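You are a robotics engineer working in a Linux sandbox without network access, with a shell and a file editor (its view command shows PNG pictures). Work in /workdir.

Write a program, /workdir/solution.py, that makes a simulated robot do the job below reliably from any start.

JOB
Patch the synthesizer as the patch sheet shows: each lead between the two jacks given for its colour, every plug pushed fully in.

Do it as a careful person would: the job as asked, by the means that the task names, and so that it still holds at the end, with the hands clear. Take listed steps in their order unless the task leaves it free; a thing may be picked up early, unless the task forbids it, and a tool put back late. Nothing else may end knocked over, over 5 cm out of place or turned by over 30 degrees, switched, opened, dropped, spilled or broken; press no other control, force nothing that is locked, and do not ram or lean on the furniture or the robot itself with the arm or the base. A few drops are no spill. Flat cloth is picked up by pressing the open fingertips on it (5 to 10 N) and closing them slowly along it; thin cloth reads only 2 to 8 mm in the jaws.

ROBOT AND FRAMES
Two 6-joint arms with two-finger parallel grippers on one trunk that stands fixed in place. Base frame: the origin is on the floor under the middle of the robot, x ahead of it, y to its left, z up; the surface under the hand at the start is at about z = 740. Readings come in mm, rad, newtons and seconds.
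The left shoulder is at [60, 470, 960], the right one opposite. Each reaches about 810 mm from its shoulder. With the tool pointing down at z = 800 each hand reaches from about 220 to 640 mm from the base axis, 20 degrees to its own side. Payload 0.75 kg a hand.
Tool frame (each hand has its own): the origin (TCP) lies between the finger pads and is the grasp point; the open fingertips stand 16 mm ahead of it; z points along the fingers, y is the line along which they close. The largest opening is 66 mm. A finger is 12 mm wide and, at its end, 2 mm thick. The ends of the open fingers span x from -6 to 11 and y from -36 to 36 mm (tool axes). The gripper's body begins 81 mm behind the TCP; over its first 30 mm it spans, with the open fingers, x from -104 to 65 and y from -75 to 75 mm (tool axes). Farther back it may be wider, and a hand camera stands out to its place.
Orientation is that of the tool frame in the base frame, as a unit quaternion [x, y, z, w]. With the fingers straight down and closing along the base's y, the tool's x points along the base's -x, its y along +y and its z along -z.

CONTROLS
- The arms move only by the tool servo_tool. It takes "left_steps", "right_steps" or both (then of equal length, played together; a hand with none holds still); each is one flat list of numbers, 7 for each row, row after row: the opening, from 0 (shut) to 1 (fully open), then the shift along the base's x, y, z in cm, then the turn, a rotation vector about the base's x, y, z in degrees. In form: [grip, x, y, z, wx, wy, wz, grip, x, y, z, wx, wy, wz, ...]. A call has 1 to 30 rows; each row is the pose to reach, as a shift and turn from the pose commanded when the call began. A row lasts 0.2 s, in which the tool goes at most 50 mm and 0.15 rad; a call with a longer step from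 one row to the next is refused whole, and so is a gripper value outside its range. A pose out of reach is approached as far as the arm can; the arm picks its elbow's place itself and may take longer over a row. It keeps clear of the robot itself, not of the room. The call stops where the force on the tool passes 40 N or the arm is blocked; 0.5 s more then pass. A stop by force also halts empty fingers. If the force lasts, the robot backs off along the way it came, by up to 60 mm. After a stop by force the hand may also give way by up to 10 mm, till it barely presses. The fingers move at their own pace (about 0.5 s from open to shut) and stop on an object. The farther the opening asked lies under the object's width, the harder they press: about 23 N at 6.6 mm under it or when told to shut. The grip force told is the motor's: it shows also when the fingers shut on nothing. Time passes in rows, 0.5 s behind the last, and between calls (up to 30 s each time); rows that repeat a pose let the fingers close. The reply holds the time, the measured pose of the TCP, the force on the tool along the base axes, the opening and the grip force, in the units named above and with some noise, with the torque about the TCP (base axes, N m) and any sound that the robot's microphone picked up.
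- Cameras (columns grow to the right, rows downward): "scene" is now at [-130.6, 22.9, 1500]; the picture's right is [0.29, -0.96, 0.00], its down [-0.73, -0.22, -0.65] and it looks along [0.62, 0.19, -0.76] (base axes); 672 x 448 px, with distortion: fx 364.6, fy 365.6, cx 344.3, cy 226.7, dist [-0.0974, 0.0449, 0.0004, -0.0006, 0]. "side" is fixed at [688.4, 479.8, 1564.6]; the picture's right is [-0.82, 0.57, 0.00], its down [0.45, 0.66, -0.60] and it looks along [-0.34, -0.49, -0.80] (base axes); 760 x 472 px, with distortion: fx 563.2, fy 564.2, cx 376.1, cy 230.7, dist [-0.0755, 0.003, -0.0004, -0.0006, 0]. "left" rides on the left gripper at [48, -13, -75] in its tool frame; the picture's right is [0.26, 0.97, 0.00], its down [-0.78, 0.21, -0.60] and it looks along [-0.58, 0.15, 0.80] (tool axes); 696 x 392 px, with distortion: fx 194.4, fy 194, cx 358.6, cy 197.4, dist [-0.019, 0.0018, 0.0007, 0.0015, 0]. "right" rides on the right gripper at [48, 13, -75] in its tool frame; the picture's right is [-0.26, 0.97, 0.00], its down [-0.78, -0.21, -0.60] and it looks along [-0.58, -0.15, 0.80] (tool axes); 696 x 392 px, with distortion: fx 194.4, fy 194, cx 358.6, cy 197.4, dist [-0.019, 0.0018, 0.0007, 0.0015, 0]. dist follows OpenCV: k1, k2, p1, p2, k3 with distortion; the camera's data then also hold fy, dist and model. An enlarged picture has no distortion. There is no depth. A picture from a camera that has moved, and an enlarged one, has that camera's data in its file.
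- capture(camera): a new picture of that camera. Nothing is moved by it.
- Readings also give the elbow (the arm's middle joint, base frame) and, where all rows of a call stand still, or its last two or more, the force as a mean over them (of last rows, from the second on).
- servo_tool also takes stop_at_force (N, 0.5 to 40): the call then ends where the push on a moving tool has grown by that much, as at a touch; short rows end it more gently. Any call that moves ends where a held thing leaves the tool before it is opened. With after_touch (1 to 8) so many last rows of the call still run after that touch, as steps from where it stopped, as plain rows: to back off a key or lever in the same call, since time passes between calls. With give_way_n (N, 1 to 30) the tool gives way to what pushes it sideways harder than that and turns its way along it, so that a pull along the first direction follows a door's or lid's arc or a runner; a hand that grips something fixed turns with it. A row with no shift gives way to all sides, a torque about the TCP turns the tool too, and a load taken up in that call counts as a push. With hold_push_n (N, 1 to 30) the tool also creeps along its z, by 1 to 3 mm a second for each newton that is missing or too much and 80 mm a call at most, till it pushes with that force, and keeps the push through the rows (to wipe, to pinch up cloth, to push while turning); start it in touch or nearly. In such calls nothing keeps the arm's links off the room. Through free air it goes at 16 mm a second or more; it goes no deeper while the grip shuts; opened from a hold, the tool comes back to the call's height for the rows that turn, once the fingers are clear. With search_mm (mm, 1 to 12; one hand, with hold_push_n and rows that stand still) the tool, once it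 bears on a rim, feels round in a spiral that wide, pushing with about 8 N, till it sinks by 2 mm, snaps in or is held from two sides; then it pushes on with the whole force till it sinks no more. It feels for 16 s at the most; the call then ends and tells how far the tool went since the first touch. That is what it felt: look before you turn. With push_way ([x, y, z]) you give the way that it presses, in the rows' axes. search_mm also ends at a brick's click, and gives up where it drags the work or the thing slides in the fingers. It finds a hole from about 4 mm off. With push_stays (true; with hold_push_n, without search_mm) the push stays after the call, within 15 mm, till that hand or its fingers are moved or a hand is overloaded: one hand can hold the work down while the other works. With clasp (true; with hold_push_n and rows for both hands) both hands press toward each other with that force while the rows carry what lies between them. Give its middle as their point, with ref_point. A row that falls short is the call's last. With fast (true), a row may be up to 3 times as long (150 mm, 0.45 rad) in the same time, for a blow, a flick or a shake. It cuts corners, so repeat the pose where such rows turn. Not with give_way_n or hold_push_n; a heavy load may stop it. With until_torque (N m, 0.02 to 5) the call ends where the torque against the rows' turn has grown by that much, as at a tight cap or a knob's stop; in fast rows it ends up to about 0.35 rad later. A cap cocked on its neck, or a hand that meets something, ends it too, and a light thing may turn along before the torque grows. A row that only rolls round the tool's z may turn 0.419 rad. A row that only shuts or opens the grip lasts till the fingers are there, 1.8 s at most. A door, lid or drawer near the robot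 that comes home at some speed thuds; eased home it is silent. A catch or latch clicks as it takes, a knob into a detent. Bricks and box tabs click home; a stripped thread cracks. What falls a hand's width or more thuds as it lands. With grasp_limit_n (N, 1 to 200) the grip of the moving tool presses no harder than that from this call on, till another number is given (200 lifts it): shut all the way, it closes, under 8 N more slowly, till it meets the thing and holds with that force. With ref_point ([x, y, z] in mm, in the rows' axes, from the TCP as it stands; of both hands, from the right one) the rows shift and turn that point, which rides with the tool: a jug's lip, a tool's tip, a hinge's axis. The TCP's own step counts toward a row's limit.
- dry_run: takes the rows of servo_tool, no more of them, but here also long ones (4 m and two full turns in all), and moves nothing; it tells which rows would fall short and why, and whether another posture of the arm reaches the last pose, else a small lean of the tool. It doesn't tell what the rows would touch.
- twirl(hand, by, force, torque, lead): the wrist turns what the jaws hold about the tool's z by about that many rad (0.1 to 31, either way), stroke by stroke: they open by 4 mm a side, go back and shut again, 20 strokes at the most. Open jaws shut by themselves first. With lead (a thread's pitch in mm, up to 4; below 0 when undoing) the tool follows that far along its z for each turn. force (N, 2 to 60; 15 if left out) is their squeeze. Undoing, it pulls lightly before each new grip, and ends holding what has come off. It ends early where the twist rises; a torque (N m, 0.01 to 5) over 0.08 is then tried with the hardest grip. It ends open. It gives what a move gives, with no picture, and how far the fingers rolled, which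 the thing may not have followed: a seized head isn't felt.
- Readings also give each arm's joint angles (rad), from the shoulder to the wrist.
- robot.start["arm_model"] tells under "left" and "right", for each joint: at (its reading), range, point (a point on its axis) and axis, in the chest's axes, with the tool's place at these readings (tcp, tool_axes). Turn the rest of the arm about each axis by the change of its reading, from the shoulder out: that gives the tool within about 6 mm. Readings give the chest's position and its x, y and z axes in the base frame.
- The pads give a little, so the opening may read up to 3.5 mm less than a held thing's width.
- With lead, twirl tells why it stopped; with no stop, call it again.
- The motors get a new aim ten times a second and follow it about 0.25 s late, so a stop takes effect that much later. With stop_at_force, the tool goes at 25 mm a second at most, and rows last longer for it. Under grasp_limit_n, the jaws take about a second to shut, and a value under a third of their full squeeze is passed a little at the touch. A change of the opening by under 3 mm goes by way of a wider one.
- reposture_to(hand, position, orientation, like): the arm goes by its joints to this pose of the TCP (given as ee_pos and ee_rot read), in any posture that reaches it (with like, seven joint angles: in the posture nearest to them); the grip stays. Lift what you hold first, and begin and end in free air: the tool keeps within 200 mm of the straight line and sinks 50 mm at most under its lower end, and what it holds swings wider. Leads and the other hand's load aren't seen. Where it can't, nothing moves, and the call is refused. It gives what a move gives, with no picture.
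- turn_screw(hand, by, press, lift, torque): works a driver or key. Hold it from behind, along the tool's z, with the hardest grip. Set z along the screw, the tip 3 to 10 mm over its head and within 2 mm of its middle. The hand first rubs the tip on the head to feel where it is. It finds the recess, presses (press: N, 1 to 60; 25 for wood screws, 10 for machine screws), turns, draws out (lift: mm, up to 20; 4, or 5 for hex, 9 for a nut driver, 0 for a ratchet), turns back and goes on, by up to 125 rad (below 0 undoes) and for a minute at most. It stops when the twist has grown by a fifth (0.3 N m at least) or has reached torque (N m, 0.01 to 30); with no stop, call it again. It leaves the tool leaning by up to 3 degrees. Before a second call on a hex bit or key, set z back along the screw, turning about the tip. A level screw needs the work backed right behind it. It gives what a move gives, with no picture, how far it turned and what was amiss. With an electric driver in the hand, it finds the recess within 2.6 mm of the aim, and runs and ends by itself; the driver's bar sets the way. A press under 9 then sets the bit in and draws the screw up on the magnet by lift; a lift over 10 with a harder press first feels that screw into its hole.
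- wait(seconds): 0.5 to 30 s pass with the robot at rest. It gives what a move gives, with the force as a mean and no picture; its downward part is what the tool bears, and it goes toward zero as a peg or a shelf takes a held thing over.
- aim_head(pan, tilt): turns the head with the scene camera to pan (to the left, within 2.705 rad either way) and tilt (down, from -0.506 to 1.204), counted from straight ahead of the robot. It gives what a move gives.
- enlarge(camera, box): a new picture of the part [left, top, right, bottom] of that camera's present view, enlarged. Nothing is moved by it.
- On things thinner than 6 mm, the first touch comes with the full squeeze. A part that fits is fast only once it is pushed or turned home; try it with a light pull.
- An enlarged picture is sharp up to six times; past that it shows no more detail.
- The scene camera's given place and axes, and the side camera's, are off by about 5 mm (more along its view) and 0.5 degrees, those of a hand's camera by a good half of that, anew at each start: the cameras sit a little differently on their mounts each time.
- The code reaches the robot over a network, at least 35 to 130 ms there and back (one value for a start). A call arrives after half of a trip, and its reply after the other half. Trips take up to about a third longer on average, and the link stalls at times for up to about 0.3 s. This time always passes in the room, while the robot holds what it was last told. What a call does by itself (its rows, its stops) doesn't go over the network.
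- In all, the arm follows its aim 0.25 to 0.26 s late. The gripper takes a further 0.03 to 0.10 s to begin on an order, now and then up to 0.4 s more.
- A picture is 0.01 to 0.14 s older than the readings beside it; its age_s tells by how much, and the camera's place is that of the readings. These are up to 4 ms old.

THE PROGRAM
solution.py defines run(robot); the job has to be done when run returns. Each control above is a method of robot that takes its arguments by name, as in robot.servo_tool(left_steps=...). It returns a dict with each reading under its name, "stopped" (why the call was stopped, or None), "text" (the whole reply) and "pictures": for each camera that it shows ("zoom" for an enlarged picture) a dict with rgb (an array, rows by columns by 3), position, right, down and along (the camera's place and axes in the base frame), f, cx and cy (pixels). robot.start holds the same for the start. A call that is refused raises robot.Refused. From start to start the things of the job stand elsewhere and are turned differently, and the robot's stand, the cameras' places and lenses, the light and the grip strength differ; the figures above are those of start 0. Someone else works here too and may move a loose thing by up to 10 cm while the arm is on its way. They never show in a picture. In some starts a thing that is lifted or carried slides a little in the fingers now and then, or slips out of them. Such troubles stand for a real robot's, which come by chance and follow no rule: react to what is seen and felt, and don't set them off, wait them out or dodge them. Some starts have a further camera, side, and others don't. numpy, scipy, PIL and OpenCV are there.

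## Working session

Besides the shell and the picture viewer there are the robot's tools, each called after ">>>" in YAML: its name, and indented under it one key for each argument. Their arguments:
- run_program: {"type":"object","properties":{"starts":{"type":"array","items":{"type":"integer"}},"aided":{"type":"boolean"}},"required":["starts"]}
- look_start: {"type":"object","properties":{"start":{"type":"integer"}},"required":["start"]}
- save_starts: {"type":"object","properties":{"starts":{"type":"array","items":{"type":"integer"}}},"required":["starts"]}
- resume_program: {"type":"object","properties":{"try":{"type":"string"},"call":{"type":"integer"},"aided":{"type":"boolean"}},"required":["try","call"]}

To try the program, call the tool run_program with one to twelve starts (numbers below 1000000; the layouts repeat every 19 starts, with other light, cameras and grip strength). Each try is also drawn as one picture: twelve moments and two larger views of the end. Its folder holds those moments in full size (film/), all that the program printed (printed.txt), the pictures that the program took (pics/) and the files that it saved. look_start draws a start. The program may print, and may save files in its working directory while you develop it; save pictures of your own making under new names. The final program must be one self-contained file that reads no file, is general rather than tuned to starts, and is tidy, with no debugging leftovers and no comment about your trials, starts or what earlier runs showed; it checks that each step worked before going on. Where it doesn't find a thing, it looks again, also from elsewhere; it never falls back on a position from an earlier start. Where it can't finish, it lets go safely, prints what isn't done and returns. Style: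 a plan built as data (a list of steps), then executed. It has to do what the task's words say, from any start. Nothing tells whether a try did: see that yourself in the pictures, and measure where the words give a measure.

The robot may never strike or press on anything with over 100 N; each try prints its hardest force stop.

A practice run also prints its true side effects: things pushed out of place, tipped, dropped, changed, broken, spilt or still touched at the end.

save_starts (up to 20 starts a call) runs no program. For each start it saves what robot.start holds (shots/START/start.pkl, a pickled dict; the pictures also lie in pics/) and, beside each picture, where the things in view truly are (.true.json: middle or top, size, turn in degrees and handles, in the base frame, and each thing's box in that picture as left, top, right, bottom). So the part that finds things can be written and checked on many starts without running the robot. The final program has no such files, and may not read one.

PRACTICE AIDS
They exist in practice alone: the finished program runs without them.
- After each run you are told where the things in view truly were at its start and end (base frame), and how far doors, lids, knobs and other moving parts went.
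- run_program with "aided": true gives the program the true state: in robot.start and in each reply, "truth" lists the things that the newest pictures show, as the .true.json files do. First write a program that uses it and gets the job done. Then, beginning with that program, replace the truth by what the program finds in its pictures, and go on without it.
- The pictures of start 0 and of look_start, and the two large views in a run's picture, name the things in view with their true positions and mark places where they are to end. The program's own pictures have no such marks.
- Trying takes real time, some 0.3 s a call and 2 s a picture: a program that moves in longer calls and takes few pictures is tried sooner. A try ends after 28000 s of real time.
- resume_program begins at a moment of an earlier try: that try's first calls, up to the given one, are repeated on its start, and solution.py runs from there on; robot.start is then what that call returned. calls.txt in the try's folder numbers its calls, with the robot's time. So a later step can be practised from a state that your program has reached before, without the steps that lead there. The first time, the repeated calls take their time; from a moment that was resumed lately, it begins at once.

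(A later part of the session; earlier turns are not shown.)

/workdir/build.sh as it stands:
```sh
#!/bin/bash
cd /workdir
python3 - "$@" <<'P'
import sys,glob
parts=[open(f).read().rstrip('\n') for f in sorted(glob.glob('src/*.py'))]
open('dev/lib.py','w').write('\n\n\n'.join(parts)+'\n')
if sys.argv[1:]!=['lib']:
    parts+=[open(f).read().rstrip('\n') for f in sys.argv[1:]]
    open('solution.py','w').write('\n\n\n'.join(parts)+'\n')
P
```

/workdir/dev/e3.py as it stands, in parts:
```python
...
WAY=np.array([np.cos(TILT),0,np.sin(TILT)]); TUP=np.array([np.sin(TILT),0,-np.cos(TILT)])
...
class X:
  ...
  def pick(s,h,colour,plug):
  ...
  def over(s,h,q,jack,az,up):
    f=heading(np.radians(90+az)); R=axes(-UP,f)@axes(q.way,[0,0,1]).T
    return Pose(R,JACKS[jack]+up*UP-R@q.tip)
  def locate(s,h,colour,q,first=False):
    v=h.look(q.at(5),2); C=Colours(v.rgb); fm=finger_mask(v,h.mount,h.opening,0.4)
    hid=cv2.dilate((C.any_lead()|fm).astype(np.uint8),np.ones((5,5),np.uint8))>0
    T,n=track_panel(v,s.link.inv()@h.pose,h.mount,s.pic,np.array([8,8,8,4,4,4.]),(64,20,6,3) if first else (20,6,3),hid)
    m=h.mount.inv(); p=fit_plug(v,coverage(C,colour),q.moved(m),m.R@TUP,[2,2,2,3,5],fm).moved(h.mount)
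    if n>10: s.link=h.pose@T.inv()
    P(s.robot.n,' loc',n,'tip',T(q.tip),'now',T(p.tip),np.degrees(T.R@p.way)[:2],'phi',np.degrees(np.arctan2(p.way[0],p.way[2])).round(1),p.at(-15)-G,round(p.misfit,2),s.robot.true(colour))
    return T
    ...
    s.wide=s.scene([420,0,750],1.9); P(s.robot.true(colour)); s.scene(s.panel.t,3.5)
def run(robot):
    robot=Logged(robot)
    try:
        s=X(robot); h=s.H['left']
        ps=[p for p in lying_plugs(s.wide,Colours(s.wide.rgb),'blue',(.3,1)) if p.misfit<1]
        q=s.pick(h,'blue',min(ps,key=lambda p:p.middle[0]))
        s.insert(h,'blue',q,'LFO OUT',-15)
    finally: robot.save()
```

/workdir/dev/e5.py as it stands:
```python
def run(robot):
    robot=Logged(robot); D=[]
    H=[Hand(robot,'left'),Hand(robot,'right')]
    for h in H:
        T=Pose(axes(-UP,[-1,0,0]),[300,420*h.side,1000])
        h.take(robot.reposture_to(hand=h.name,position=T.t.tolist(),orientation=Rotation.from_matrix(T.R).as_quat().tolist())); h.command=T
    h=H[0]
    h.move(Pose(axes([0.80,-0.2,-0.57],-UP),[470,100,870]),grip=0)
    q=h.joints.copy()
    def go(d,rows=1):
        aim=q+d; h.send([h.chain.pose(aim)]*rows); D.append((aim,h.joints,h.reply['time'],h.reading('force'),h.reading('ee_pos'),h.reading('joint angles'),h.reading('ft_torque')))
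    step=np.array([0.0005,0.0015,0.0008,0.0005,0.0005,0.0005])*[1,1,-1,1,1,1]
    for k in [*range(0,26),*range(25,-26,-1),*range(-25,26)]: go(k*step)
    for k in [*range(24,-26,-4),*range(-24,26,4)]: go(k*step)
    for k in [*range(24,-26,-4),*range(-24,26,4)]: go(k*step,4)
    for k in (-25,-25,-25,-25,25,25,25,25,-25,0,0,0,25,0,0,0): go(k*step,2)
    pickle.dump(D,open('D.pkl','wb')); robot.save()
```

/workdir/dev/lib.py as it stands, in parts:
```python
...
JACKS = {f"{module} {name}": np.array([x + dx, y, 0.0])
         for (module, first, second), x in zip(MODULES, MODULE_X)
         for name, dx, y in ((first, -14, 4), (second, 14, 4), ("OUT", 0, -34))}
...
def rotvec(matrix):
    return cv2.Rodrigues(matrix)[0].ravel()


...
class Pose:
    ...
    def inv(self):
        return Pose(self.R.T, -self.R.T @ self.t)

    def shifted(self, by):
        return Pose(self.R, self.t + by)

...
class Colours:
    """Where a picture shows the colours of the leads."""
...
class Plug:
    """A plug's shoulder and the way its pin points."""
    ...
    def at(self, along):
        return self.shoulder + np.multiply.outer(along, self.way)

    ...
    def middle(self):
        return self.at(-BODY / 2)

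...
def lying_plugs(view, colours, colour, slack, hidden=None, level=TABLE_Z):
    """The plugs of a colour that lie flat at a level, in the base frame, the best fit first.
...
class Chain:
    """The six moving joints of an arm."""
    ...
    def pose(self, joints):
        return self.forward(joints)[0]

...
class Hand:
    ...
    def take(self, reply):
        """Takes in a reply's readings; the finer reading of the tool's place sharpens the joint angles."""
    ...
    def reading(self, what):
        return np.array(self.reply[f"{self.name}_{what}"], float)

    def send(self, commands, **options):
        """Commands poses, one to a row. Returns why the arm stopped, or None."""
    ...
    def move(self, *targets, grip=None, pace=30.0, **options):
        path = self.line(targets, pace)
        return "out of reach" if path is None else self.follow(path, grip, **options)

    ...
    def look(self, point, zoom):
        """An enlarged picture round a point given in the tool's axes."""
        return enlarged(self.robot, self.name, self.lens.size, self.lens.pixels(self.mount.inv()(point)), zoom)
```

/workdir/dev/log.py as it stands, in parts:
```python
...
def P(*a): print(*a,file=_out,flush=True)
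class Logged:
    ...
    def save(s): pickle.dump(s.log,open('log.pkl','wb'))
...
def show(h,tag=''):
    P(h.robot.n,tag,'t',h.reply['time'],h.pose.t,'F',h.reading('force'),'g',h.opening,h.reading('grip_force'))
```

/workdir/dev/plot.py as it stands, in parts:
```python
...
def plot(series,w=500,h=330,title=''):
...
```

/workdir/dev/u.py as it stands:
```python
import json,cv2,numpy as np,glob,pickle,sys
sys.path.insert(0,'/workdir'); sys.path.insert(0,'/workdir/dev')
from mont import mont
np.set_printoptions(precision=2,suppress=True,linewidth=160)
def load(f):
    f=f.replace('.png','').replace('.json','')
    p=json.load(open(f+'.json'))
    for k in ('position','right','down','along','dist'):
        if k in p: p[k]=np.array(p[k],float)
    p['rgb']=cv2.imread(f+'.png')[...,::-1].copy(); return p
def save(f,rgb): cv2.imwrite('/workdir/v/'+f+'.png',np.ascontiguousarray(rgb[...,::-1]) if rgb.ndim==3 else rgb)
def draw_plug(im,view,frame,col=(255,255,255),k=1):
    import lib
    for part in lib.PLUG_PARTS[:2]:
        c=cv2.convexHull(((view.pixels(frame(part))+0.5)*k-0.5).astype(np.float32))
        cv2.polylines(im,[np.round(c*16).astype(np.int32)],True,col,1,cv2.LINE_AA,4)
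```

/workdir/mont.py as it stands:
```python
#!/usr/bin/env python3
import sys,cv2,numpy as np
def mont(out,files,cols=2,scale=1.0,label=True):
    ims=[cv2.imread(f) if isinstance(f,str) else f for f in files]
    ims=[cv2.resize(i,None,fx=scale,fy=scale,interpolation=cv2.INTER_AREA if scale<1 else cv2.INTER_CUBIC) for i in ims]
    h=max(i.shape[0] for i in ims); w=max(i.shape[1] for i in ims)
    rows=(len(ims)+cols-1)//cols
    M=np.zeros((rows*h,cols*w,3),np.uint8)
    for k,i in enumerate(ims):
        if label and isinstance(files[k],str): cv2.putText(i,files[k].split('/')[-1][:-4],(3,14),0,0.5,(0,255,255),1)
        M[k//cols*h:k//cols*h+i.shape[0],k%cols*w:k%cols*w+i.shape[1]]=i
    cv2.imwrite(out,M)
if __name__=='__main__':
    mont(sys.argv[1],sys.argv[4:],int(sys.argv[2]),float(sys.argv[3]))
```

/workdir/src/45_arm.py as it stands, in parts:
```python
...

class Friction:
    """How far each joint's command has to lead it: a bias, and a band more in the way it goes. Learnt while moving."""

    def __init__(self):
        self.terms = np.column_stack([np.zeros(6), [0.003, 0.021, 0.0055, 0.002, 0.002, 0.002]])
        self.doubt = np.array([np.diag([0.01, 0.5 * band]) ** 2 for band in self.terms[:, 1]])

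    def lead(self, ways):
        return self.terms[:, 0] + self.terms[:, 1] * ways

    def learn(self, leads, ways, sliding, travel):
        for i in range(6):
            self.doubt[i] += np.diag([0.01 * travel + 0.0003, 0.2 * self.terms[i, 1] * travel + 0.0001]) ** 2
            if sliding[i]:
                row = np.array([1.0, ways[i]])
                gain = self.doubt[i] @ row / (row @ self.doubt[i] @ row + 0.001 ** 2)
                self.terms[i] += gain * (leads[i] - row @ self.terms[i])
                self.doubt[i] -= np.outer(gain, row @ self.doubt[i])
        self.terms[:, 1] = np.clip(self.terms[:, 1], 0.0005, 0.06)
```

>>> run_program:
  starts: [0]
  aided: true

```text
start 0: the program ran to its end; ended at 184 s after 199 calls; force stops 0; side effects: none; picture: runs/010_start0/film.png
truly, at the start (base frame, mm): red patch lead middle [397.0, 198.0, 742.0]; red plug middle [401.0, 282.0, 745.0], turned -1.0 degrees; red plug middle [445.0, 281.0, 745.0], turned -1.0 degrees; blue patch lead middle [336.0, 240.0, 742.0]; blue plug middle [303.0, 328.0, 745.0], turned 7.0 degrees; blue plug middle [347.0, 333.0, 745.0], turned 7.0 degrees; yellow patch lead middle [279.0, 49.0, 742.0]; yellow plug middle [309.0, -40.0, 745.0], turned -175.0 degrees; yellow plug middle [265.0, -44.0, 745.0], turned -175.0 degrees; green patch lead middle [546.0, -183.0, 742.0]; green plug middle [482.0, -253.0, 745.0], turned 124.0 degrees; green plug middle [458.0, -216.0, 745.0], turned 124.0 degrees; purple patch lead middle [361.0, -114.0, 742.0]; purple plug middle [369.0, -208.0, 745.0], turned 172.0 degrees; purple plug middle [326.0, -201.0, 745.0], turned 172.0 degrees; lfo knob middle [542.0, 141.0, 799.0], turned to 135.0 degrees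 (shut 0.0, open 270.0)
truly, at the end (base frame, mm): red patch lead middle [397.0, 198.0, 742.0]; red plug middle [401.0, 282.0, 745.0], turned -1.0 degrees; red plug middle [445.0, 281.0, 745.0], turned -1.0 degrees; blue patch lead middle [336.0, 240.0, 742.0]; blue plug middle [303.0, 328.0, 745.0], turned 7.0 degrees; blue plug middle [347.0, 333.0, 745.0], turned 7.0 degrees; yellow patch lead middle [279.0, 49.0, 742.0]; yellow plug middle [309.0, -40.0, 745.0], turned -175.0 degrees; yellow plug middle [265.0, -44.0, 745.0], turned -175.0 degrees; green patch lead middle [546.0, -183.0, 742.0]; green plug middle [482.0, -253.0, 745.0], turned 124.0 degrees; green plug middle [458.0, -216.0, 745.0], turned 124.0 degrees; purple patch lead middle [361.0, -114.0, 742.0]; purple plug middle [369.0, -208.0, 745.0], turned 172.0 degrees; purple plug middle [326.0, -201.0, 745.0], turned 172.0 degrees; oscillator knob middle [545.0, 85.0, 799.0], turned to 135.0 degrees (shut 0.0, open 270.0)
truly, parts that move: lfo knob turns from 0 (shut) to 270 (open) degrees: 135 at the start, 135 to 135 on the way, 135 at the end; oscillator knob turns from 0 (shut) to 270 (open) degrees: 135 at the start, 135 to 135 on the way, 135 at the end
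```

```bash
cd /workdir; cat > dev/t5.py <<'E'
from u import *
from plot import plot
D=pickle.load(open('runs/010_start0/D.pkl','rb'))
A=np.array([d[0] for d in D]); Q=np.array([d[1] for d in D]); q=A[0]; print(q)
A=(A-q)*1000; Q=(Q-q)*1000
segs=[slice(0,128),slice(128,154),slice(154,180),slice(180,None)]
ims=[plot([(A[s,j],Q[s,j]) for s in segs],title=f'joint {j+1}') for j in range(6)]
ims+=[plot([(np.arange(len(A)),A[:,j]-Q[:,j]),(np.arange(len(A)),A[:,j]*.3)],title=f'lead {j+1}') for j in range(6)]
mont('v/a.png',ims,3)
E
python3 dev/t5.py
```

```text
[ 0.92  0.54  1.84 -1.65  0.54  2.1 ]
```

View /workdir/v/a.png

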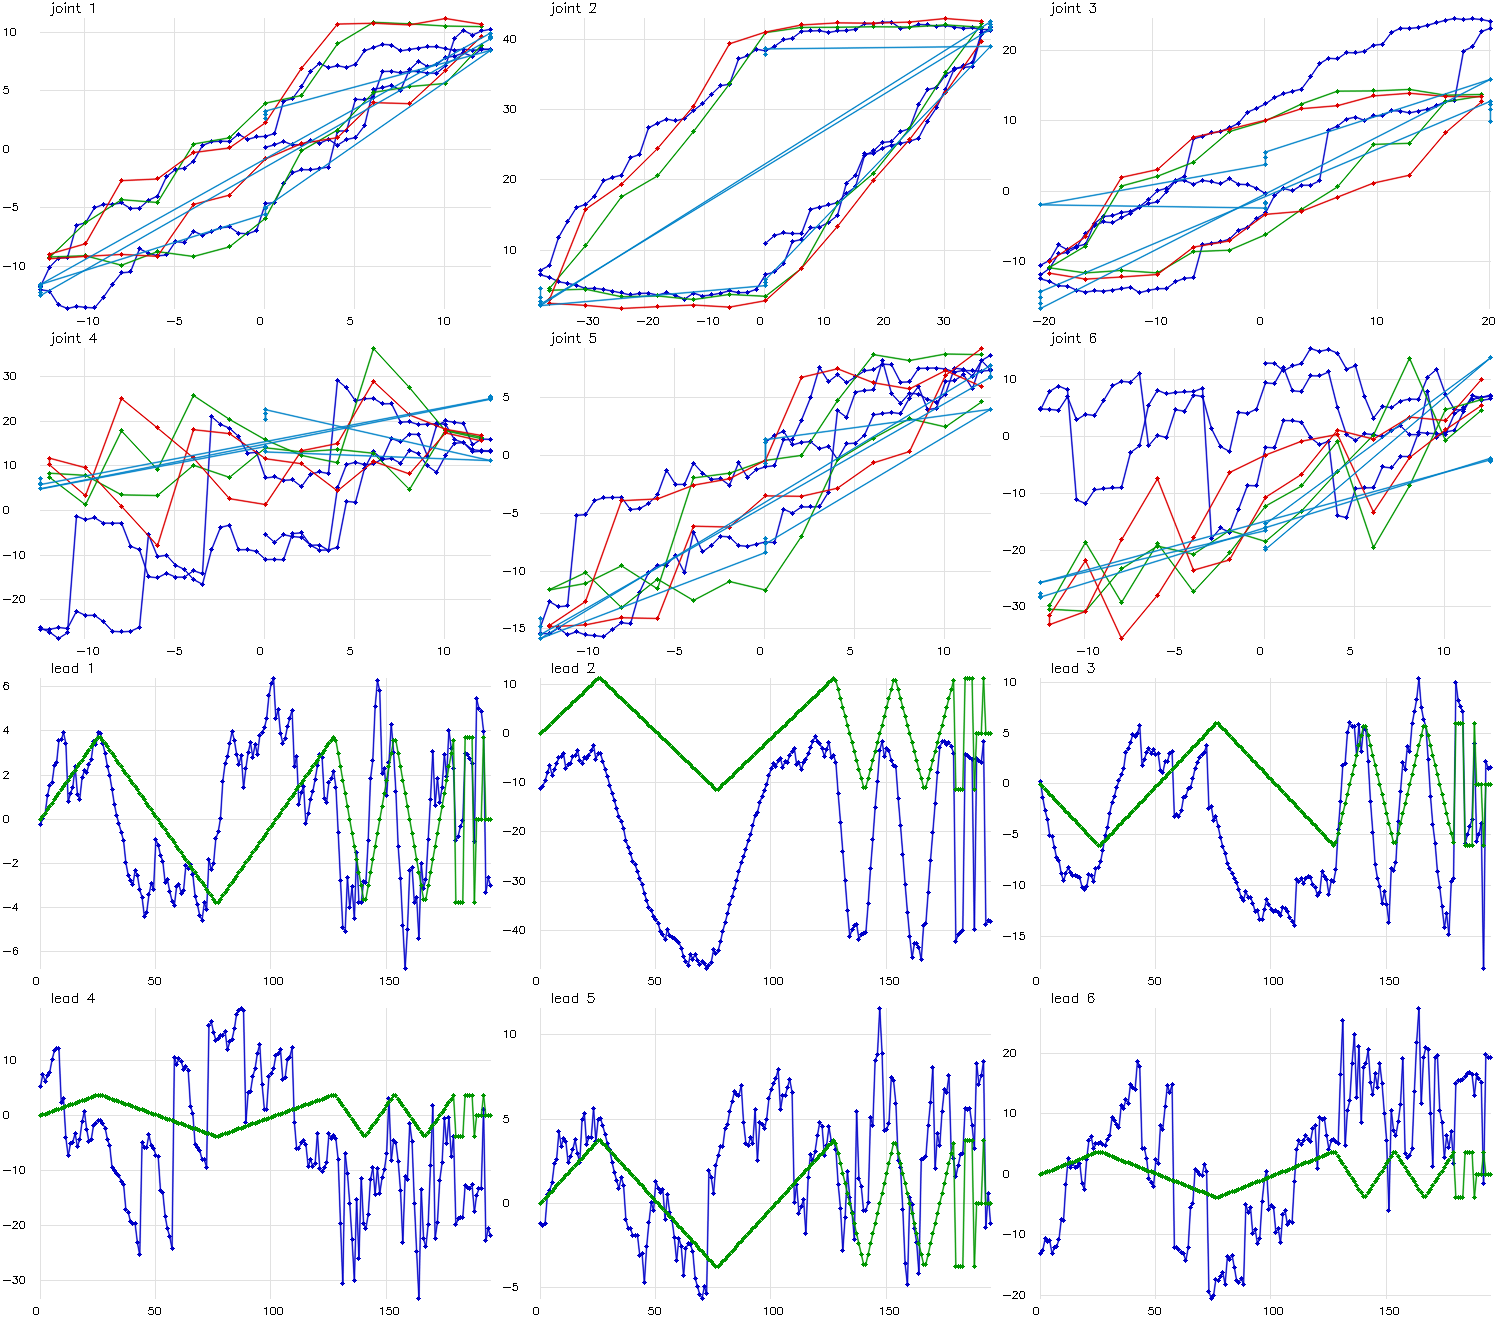

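```bash
cd /workdir; cat > dev/t5.py <<'E'
from u import *
from lib import *
from plot import plot
st=pickle.load(open('shots/0/start.pkl','rb')); ch=Chain(st,'left')
D=pickle.load(open('runs/010_start0/D.pkl','rb'))
A=np.array([d[0] for d in D]); Q=np.array([d[1] for d in D]); q=A[0]; T0=ch.pose(q)
def c(qs): return np.array([np.r_[ch.pose(x).t-T0.t,1000*rotvec(ch.pose(x).R@T0.R.T)] for x in qs])
a,m=c(A),c(Q); n=np.arange(len(A))
ims=[plot([(n,a[:,j]),(n,m[:,j])],title='x y z rx ry rz'.split()[j],w=750) for j in range(6)]
mont('v/a.png',ims,2)
for i in range(1,128):
    if abs(Q[i,3]-Q[i-1,3])>0.007: print(i,(Q[i]-Q[i-1])*1000,m[i]-m[i-1],a[i]-a[i-1],D[i][2]-D[i-1][2])
log=pickle.load(open('runs/010_start0/log.pkl','rb'))
for l in log[58:64]: print(np.array(l[2]['left_steps']).round(4).tolist(), l[3]['left_joint angles'],l[3]['left_ee_pos'],l[3]['left_ee_rot'])
E
python3 dev/t5.py
```

```text
9 [ 0.49  1.32  0.53 10.29  1.36 -2.79] [-0.64  0.95 -1.48 -0.07  5.33  6.31] [-0.09 -0.17 -0.54  0.15  0.47  0.5 ] 0.8000000000000007
11 [ 1.01  4.46 -1.53  7.58  0.7  -5.42] [-0.6   0.2  -2.35  3.74  4.44  1.79] [-0.1  -0.17 -0.54  0.15  0.47  0.5 ] 0.8000000000000007
44 [ -0.17  -0.24   4.66 -20.88  -0.61  13.05] [-0.09 -0.13  0.04  1.62 -6.09 -7.68] [ 0.09  0.17  0.54 -0.15 -0.47 -0.5 ] 0.7999999999999972
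58 [ -0.31  -1.34   7.21 -35.24   0.55  26.47] [  0.16  -0.25   0.85  -1.27 -11.12  -9.25] [ 0.09  0.18  0.53 -0.14 -0.48 -0.5 ] 0.7000000000000028
73 [ -2.78  -2.04   6.99 -26.14  -7.85  19.34] [ -0.13  -0.04  -0.09  -3.24  -2.48 -10.11] [ 0.08  0.19  0.53 -0.13 -0.5  -0.5 ] 0.7999999999999972
89 [ -0.37   0.03  -1.68  20.77   1.7  -12.72] [-0.12  1.3  -0.73  0.58  6.73  9.13] [-0.08 -0.19 -0.53  0.13  0.49  0.5 ] 0.7999999999999972
96 [ 0.33  0.15 -0.77  7.74  0.57 -5.65] [-0.2   0.26 -0.31  0.91  2.4   2.34] [-0.09 -0.18 -0.53  0.14  0.48  0.5 ] 1.0
110 [ 3.07  1.02 -0.38 14.02  7.06 -6.29] [-0.95  0.73 -0.79  2.31  2.36  8.22] [-0.09 -0.17 -0.54  0.15  0.47  0.5 ] 0.7999999999999972
[0.0, 0.0088, 0.018, 0.0534, -0.008, -0.0276, -0.0287] [0.925, 0.578, 0.0, 1.836, -1.634, 0.539, 2.084] [461.8, 106.5, 831.4] [0.119, 0.892, -0.036, 0.435]
[0.0, 0.0087, 0.0181, 0.0533, -0.008, -0.0276, -0.0287] [0.925, 0.578, 0.0, 1.836, -1.634, 0.539, 2.084] [461.8, 106.6, 831.5] [0.118, 0.892, -0.036, 0.435]
[0.0, 0.0087, 0.0181, 0.0533, -0.0079, -0.0277, -0.0286] [0.925, 0.576, 0.0, 1.836, -1.632, 0.539, 2.082] [461.7, 106.8, 831.8] [0.118, 0.892, -0.036, 0.435]
[0.0, 0.0086, 0.0182, 0.0533, -0.0079, -0.0277, -0.0286] [0.925, 0.574, 0.0, 1.845, -1.667, 0.539, 2.108] [461.9, 106.5, 832.6] [0.122, 0.889, -0.038, 0.44]
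[0.0, 0.0086, 0.0182, 0.0532, -0.0078, -0.0278, -0.0286] [0.923, 0.572, 0.0, 1.845, -1.667, 0.539, 2.108] [462.4, 107.2, 833.0] [0.121, 0.889, -0.037, 0.44]
[0.0, 0.0085, 0.0183, 0.0532, -0.0078, -0.0278, -0.0286] [0.923, 0.572, 0.0, 1.847, -1.667, 0.539, 2.108] [462.4, 107.3, 833.2] [0.122, 0.889, -0.038, 0.44]
```

View /workdir/v/a.png

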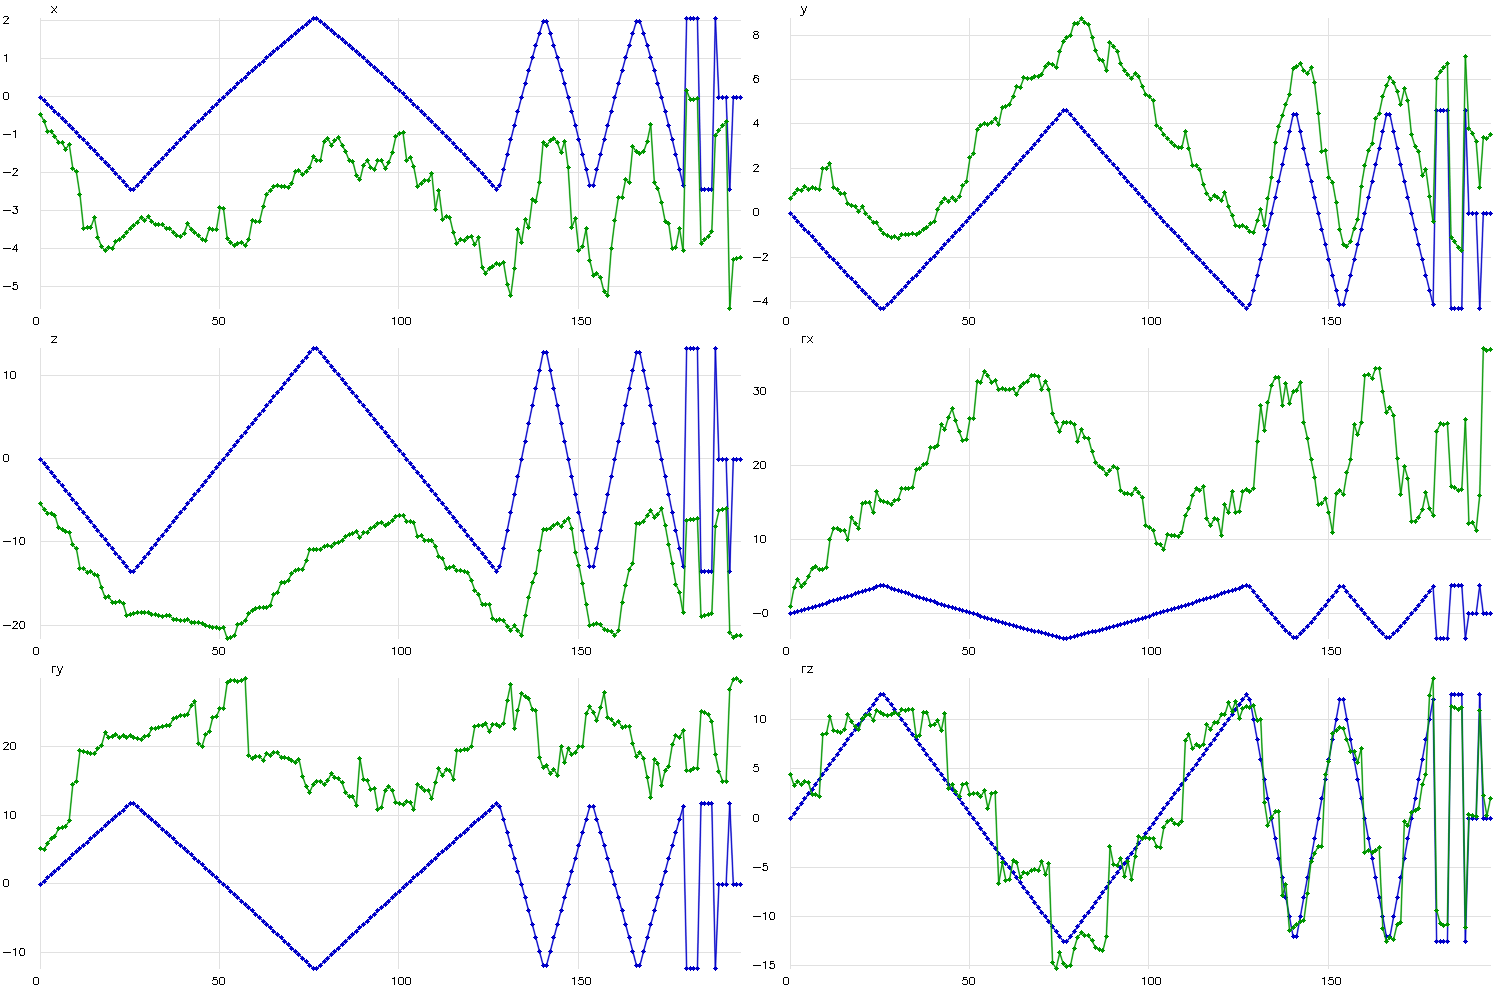

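```bash
cd /workdir; python3 - <<'E'
s=open('dev/e5.py').read()
s=s.replace("h.send([h.chain.pose(aim)]*rows)","h.send([h.chain.pose(aim+[0,0,0,0,0,0.022])]+[h.chain.pose(aim)]*rows)")
open('dev/e5.py','w').write(s)
s=open('src/10_geometry.py').read()
E
./build.sh dev/log.py dev/e5.py
```

```text
(no output)
```

>>> run_program:
  starts: [0]
  aided: true

```text
start 0: the program ran to its end; ended at 224 s after 199 calls; force stops 0; side effects: none; picture: runs/011_start0/film.png
truly, at the start (base frame, mm): red patch lead middle [397.0, 198.0, 742.0]; red plug middle [401.0, 282.0, 745.0], turned -1.0 degrees; red plug middle [445.0, 281.0, 745.0], turned -1.0 degrees; blue patch lead middle [336.0, 240.0, 742.0]; blue plug middle [303.0, 328.0, 745.0], turned 7.0 degrees; blue plug middle [347.0, 333.0, 745.0], turned 7.0 degrees; yellow patch lead middle [279.0, 49.0, 742.0]; yellow plug middle [309.0, -40.0, 745.0], turned -175.0 degrees; yellow plug middle [265.0, -44.0, 745.0], turned -175.0 degrees; green patch lead middle [546.0, -183.0, 742.0]; green plug middle [482.0, -253.0, 745.0], turned 124.0 degrees; green plug middle [458.0, -216.0, 745.0], turned 124.0 degrees; purple patch lead middle [361.0, -114.0, 742.0]; purple plug middle [369.0, -208.0, 745.0], turned 172.0 degrees; purple plug middle [326.0, -201.0, 745.0], turned 172.0 degrees; lfo knob middle [542.0, 141.0, 799.0], turned to 135.0 degrees (shut 0.0, open 270.0)
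truly, at the end (base frame, mm): red patch lead middle [397.0, 198.0, 742.0]; red plug middle [401.0, 282.0, 745.0], turned -1.0 degrees; red plug middle [445.0, 281.0, 745.0], turned -1.0 degrees; blue patch lead middle [336.0, 240.0, 742.0]; blue plug middle [303.0, 328.0, 745.0], turned 7.0 degrees; blue plug middle [347.0, 333.0, 745.0], turned 7.0 degrees; yellow patch lead middle [279.0, 49.0, 742.0]; yellow plug middle [309.0, -40.0, 745.0], turned -175.0 degrees; yellow plug middle [265.0, -44.0, 745.0], turned -175.0 degrees; green patch lead middle [546.0, -183.0, 742.0]; green plug middle [482.0, -253.0, 745.0], turned 124.0 degrees; green plug middle [458.0, -216.0, 745.0], turned 124.0 degrees; purple patch lead middle [361.0, -114.0, 742.0]; purple plug middle [369.0, -208.0, 745.0], turned 172.0 degrees; purple plug middle [326.0, -201.0, 745.0], turned 172.0 degrees; oscillator knob middle [545.0, 85.0, 799.0], turned to 135.0 degrees (shut 0.0, open 270.0)
truly, parts that move: lfo knob turns from 0 (shut) to 270 (open) degrees: 135 at the start, 135 to 135 on the way, 135 at the end; oscillator knob turns from 0 (shut) to 270 (open) degrees: 135 at the start, 135 to 135 on the way, 135 at the end
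```

```bash
cd /workdir; cat > dev/t5.py <<'E'
from u import *
from plot import plot
D=pickle.load(open(sorted(glob.glob('runs/*/D.pkl'))[-1],'rb'))
A=np.array([d[0] for d in D]); Q=np.array([d[1] for d in D]); q=A[0]; print(q)
A=(A-q)*1000; Q=(Q-q)*1000
segs=[slice(0,128),slice(128,154),slice(154,180),slice(180,None)]
ims=[plot([(A[s,j],Q[s,j]) for s in segs],title=f'joint {j+1}') for j in range(6)]
ims+=[plot([(np.arange(len(A)),A[:,j]-Q[:,j]),(np.arange(len(A)),A[:,j]*.3)],title=f'lead {j+1}') for j in range(6)]
mont('v/a.png',ims,3)
E
python3 dev/t5.py
```

```text
[ 0.92  0.54  1.83 -1.64  0.54  2.09]
```

View /workdir/v/a.png

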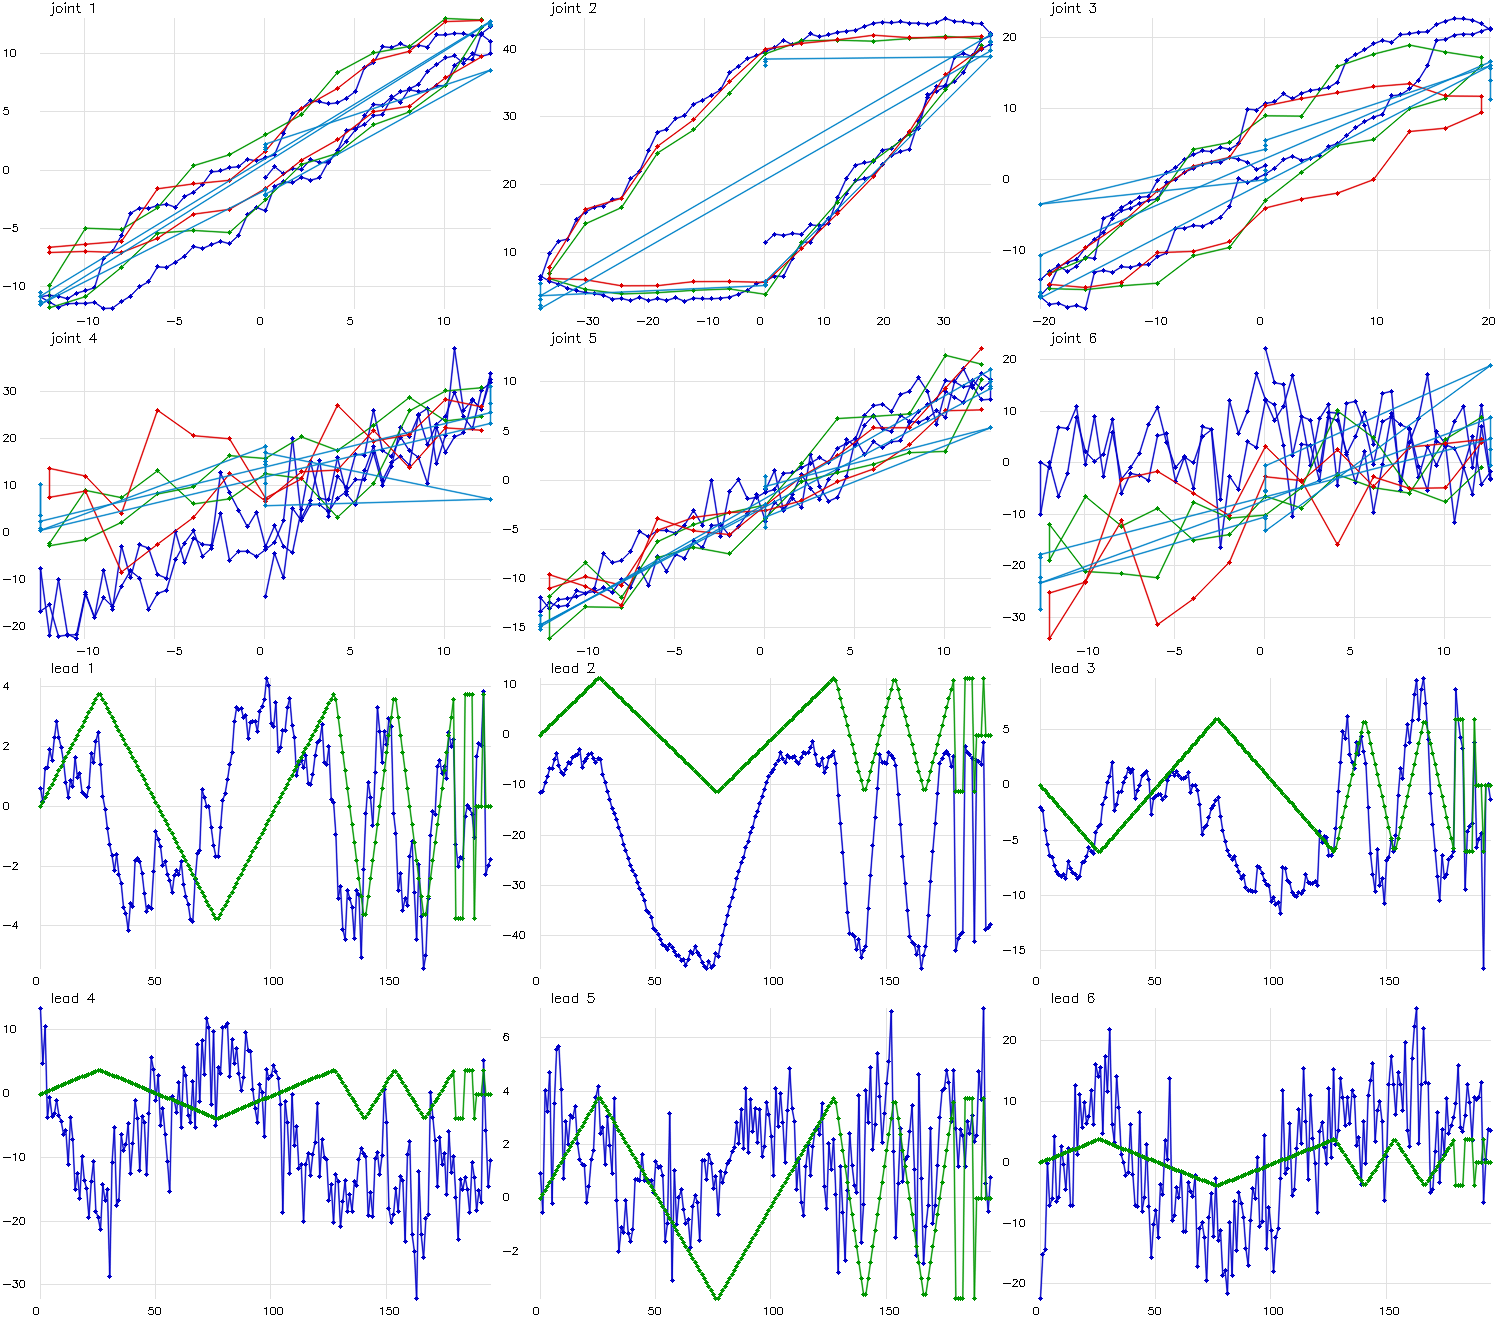

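```bash
cd /workdir; python3 - <<'E'
s=open('src/45_arm.py').read()
i=s.index('class Friction')
s=s[:i]+'''class Friction:
    """How far each joint's command has to lead it: a bias, and a band more in the way it goes. Learnt while moving."""

    SCATTER = np.array([0.001, 0.0015, 0.003, 0.008, 0.0025, 0.008])

    def __init__(self):
        self.terms = np.array([[0, 0.003], [-0.015, 0.02], [-0.003, 0.005], [0, 0.001], [0, 0.0015], [0, 0.001]])
        self.doubt = np.array([np.diag([0.01, 0.25 * band]) ** 2 for band in self.terms[:, 1]])

    def lead(self, ways):
        return self.terms[:, 0] + self.terms[:, 1] * ways

    def learn(self, leads, ways, sliding, travel):
        for i in range(6):
            self.doubt[i] += np.diag([0.008 * travel + 0.0002, 0.1 * self.terms[i, 1] * travel]) ** 2
            if sliding[i]:
                row = np.array([1.0, ways[i]])
                gain = self.doubt[i] @ row / (row @ self.doubt[i] @ row + self.SCATTER[i] ** 2)
                self.terms[i] += gain * (leads[i] - row @ self.terms[i])
                self.doubt[i] -= np.outer(gain, row @ self.doubt[i])
        self.terms[:, 1] = np.clip(self.terms[:, 1], 0.0005, 0.06)
'''
open('src/45_arm.py','w').write(s)
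s=open('dev/e3.py').read()
open('dev/x.py','w').write(s[:s.index('def run(robot)')])
E
cat > dev/e6.py <<'E'
def run(robot):
    robot=Logged(robot)
    try:
        s=X(robot); h=s.H['left']; colour='blue'; jack='LFO OUT'; az=-15
        ps=[p for p in lying_plugs(s.wide,Colours(s.wide.rgb),colour,(.3,1)) if p.misfit<1]
        q=s.pick(h,colour,min(ps,key=lambda p:p.middle[0]))
        c=h.mount.t; k=np.linalg.norm(G+15*WAY-c)/np.linalg.norm(q.shoulder-c); q=Plug(c+(q.shoulder-c)*k,WAY); P(k,q.at(-15)-G)
        s.link=s.panel
        T=s.link@s.over(h,q,jack,az,25)
        h.move(h.pose.shifted([0,0,50]),T.shifted([-40,0,20]),T,pace=20); show(h,'over')
        s.locate(h,colour,q,True)
        def tip(): return (s.link.inv()@h.pose)(q.tip)-JACKS[jack]
        def to(x,y,up,**k):
            T=s.link@s.over(h,q,jack,az,up).shifted([x,y,0]); h.move(T,pace=4,**k); P(robot.n,'  to',x,y,up,'at',tip(),'F',h.reading('force'))
        to(0,0,8); s.locate(h,colour,q)
        for x,y in ((0,0),(0,1.5),(0,-1.5),(1.5,0),(0,3)):
            for up in (8,5,3,2,1): to(x,y,up)
            for up in (0,-1,-3,-6): to(x,y,up,free=False)
            s.locate(h,colour,q); to(x,y,3,free=False)
        for x,y in ((2.5,0),(0,-3),(-2,2)):
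            for up in (8,4,1): to(x,y,up)
            s.locate(h,colour,q)
            r=h.send([h.command]*3,hold_push_n=15,search_mm=6,push_way=[0,0,-1]); P(r,tip(),h.reading('force'),h.reply['time']); P(h.reply['text'][:600])
            s.locate(h,colour,q); h.look(q.shoulder,5)
            P('cmd',h.command.t,h.pose.t)
            for i in range(4):
                h.send([h.command.shifted([0,0,10])]*2); P(robot.n,'  back',tip(),h.reading('force'))
            T=h.pose.shifted([0,0,10]); h.take(robot.reposture_to(hand=h.name,position=T.t.tolist(),orientation=Rotation.from_matrix(T.R).as_quat().tolist(),like=list(h.reading('joint angles')))); h.command=T
            P(robot.n,'  re',tip())
    finally: robot.save()
E
./build.sh dev/log.py dev/x.py dev/e6.py
```

```text
(no output)
```

>>> run_program:
  starts: [0]
  aided: true

```text
start 0: the program ran to its end; ended at 183 s after 117 calls; force stops 0; side effects: sy blue a is still touched; picture: runs/012_start0/film.png
truly, at the start (base frame, mm): red patch lead middle [397.0, 198.0, 742.0]; red plug middle [401.0, 282.0, 745.0], turned -1.0 degrees; red plug middle [445.0, 281.0, 745.0], turned -1.0 degrees; blue patch lead middle [336.0, 240.0, 742.0]; blue plug middle [303.0, 328.0, 745.0], turned 7.0 degrees; blue plug middle [347.0, 333.0, 745.0], turned 7.0 degrees; yellow patch lead middle [279.0, 49.0, 742.0]; yellow plug middle [309.0, -40.0, 745.0], turned -175.0 degrees; yellow plug middle [265.0, -44.0, 745.0], turned -175.0 degrees; green patch lead middle [546.0, -183.0, 742.0]; green plug middle [482.0, -253.0, 745.0], turned 124.0 degrees; green plug middle [458.0, -216.0, 745.0], turned 124.0 degrees; purple patch lead middle [361.0, -114.0, 742.0]; purple plug middle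 [369.0, -208.0, 745.0], turned 172.0 degrees; purple plug middle [326.0, -201.0, 745.0], turned 172.0 degrees; lfo knob middle [542.0, 141.0, 799.0], turned to 135.0 degrees (shut 0.0, open 270.0)
truly, at the end (base frame, mm): red patch lead middle [397.0, 198.0, 742.0]; red plug middle [401.0, 282.0, 745.0], turned -1.0 degrees; red plug middle [445.0, 281.0, 745.0], turned -1.0 degrees; blue patch lead middle [486.0, 188.0, 802.0]; blue plug middle [472.0, 151.0, 815.0], turned 78.0 degrees; blue plug middle [374.0, 180.0, 755.0], turned 124.0 degrees; yellow patch lead middle [279.0, 49.0, 742.0]; yellow plug middle [309.0, -40.0, 745.0], turned -175.0 degrees; yellow plug middle [265.0, -44.0, 745.0], turned -175.0 degrees; green patch lead middle [546.0, -183.0, 742.0]; green plug middle [482.0, -253.0, 745.0], turned 124.0 degrees; green plug middle [458.0, -216.0, 745.0], turned 124.0 degrees; purple patch lead middle [361.0, -114.0, 742.0]; purple plug middle [369.0, -208.0, 745.0], turned 172.0 degrees; purple plug middle [326.0, -201.0, 745.0], turned 172.0 degrees; lfo knob middle [542.0, 141.0, 799.0], turned to 135.0 degrees (shut 0.0, open 270.0)
truly, parts that move: lfo knob turns from 0 (shut) to 270 (open) degrees: 135 at the start, 135 to 135 on the way, 135 at the end
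```

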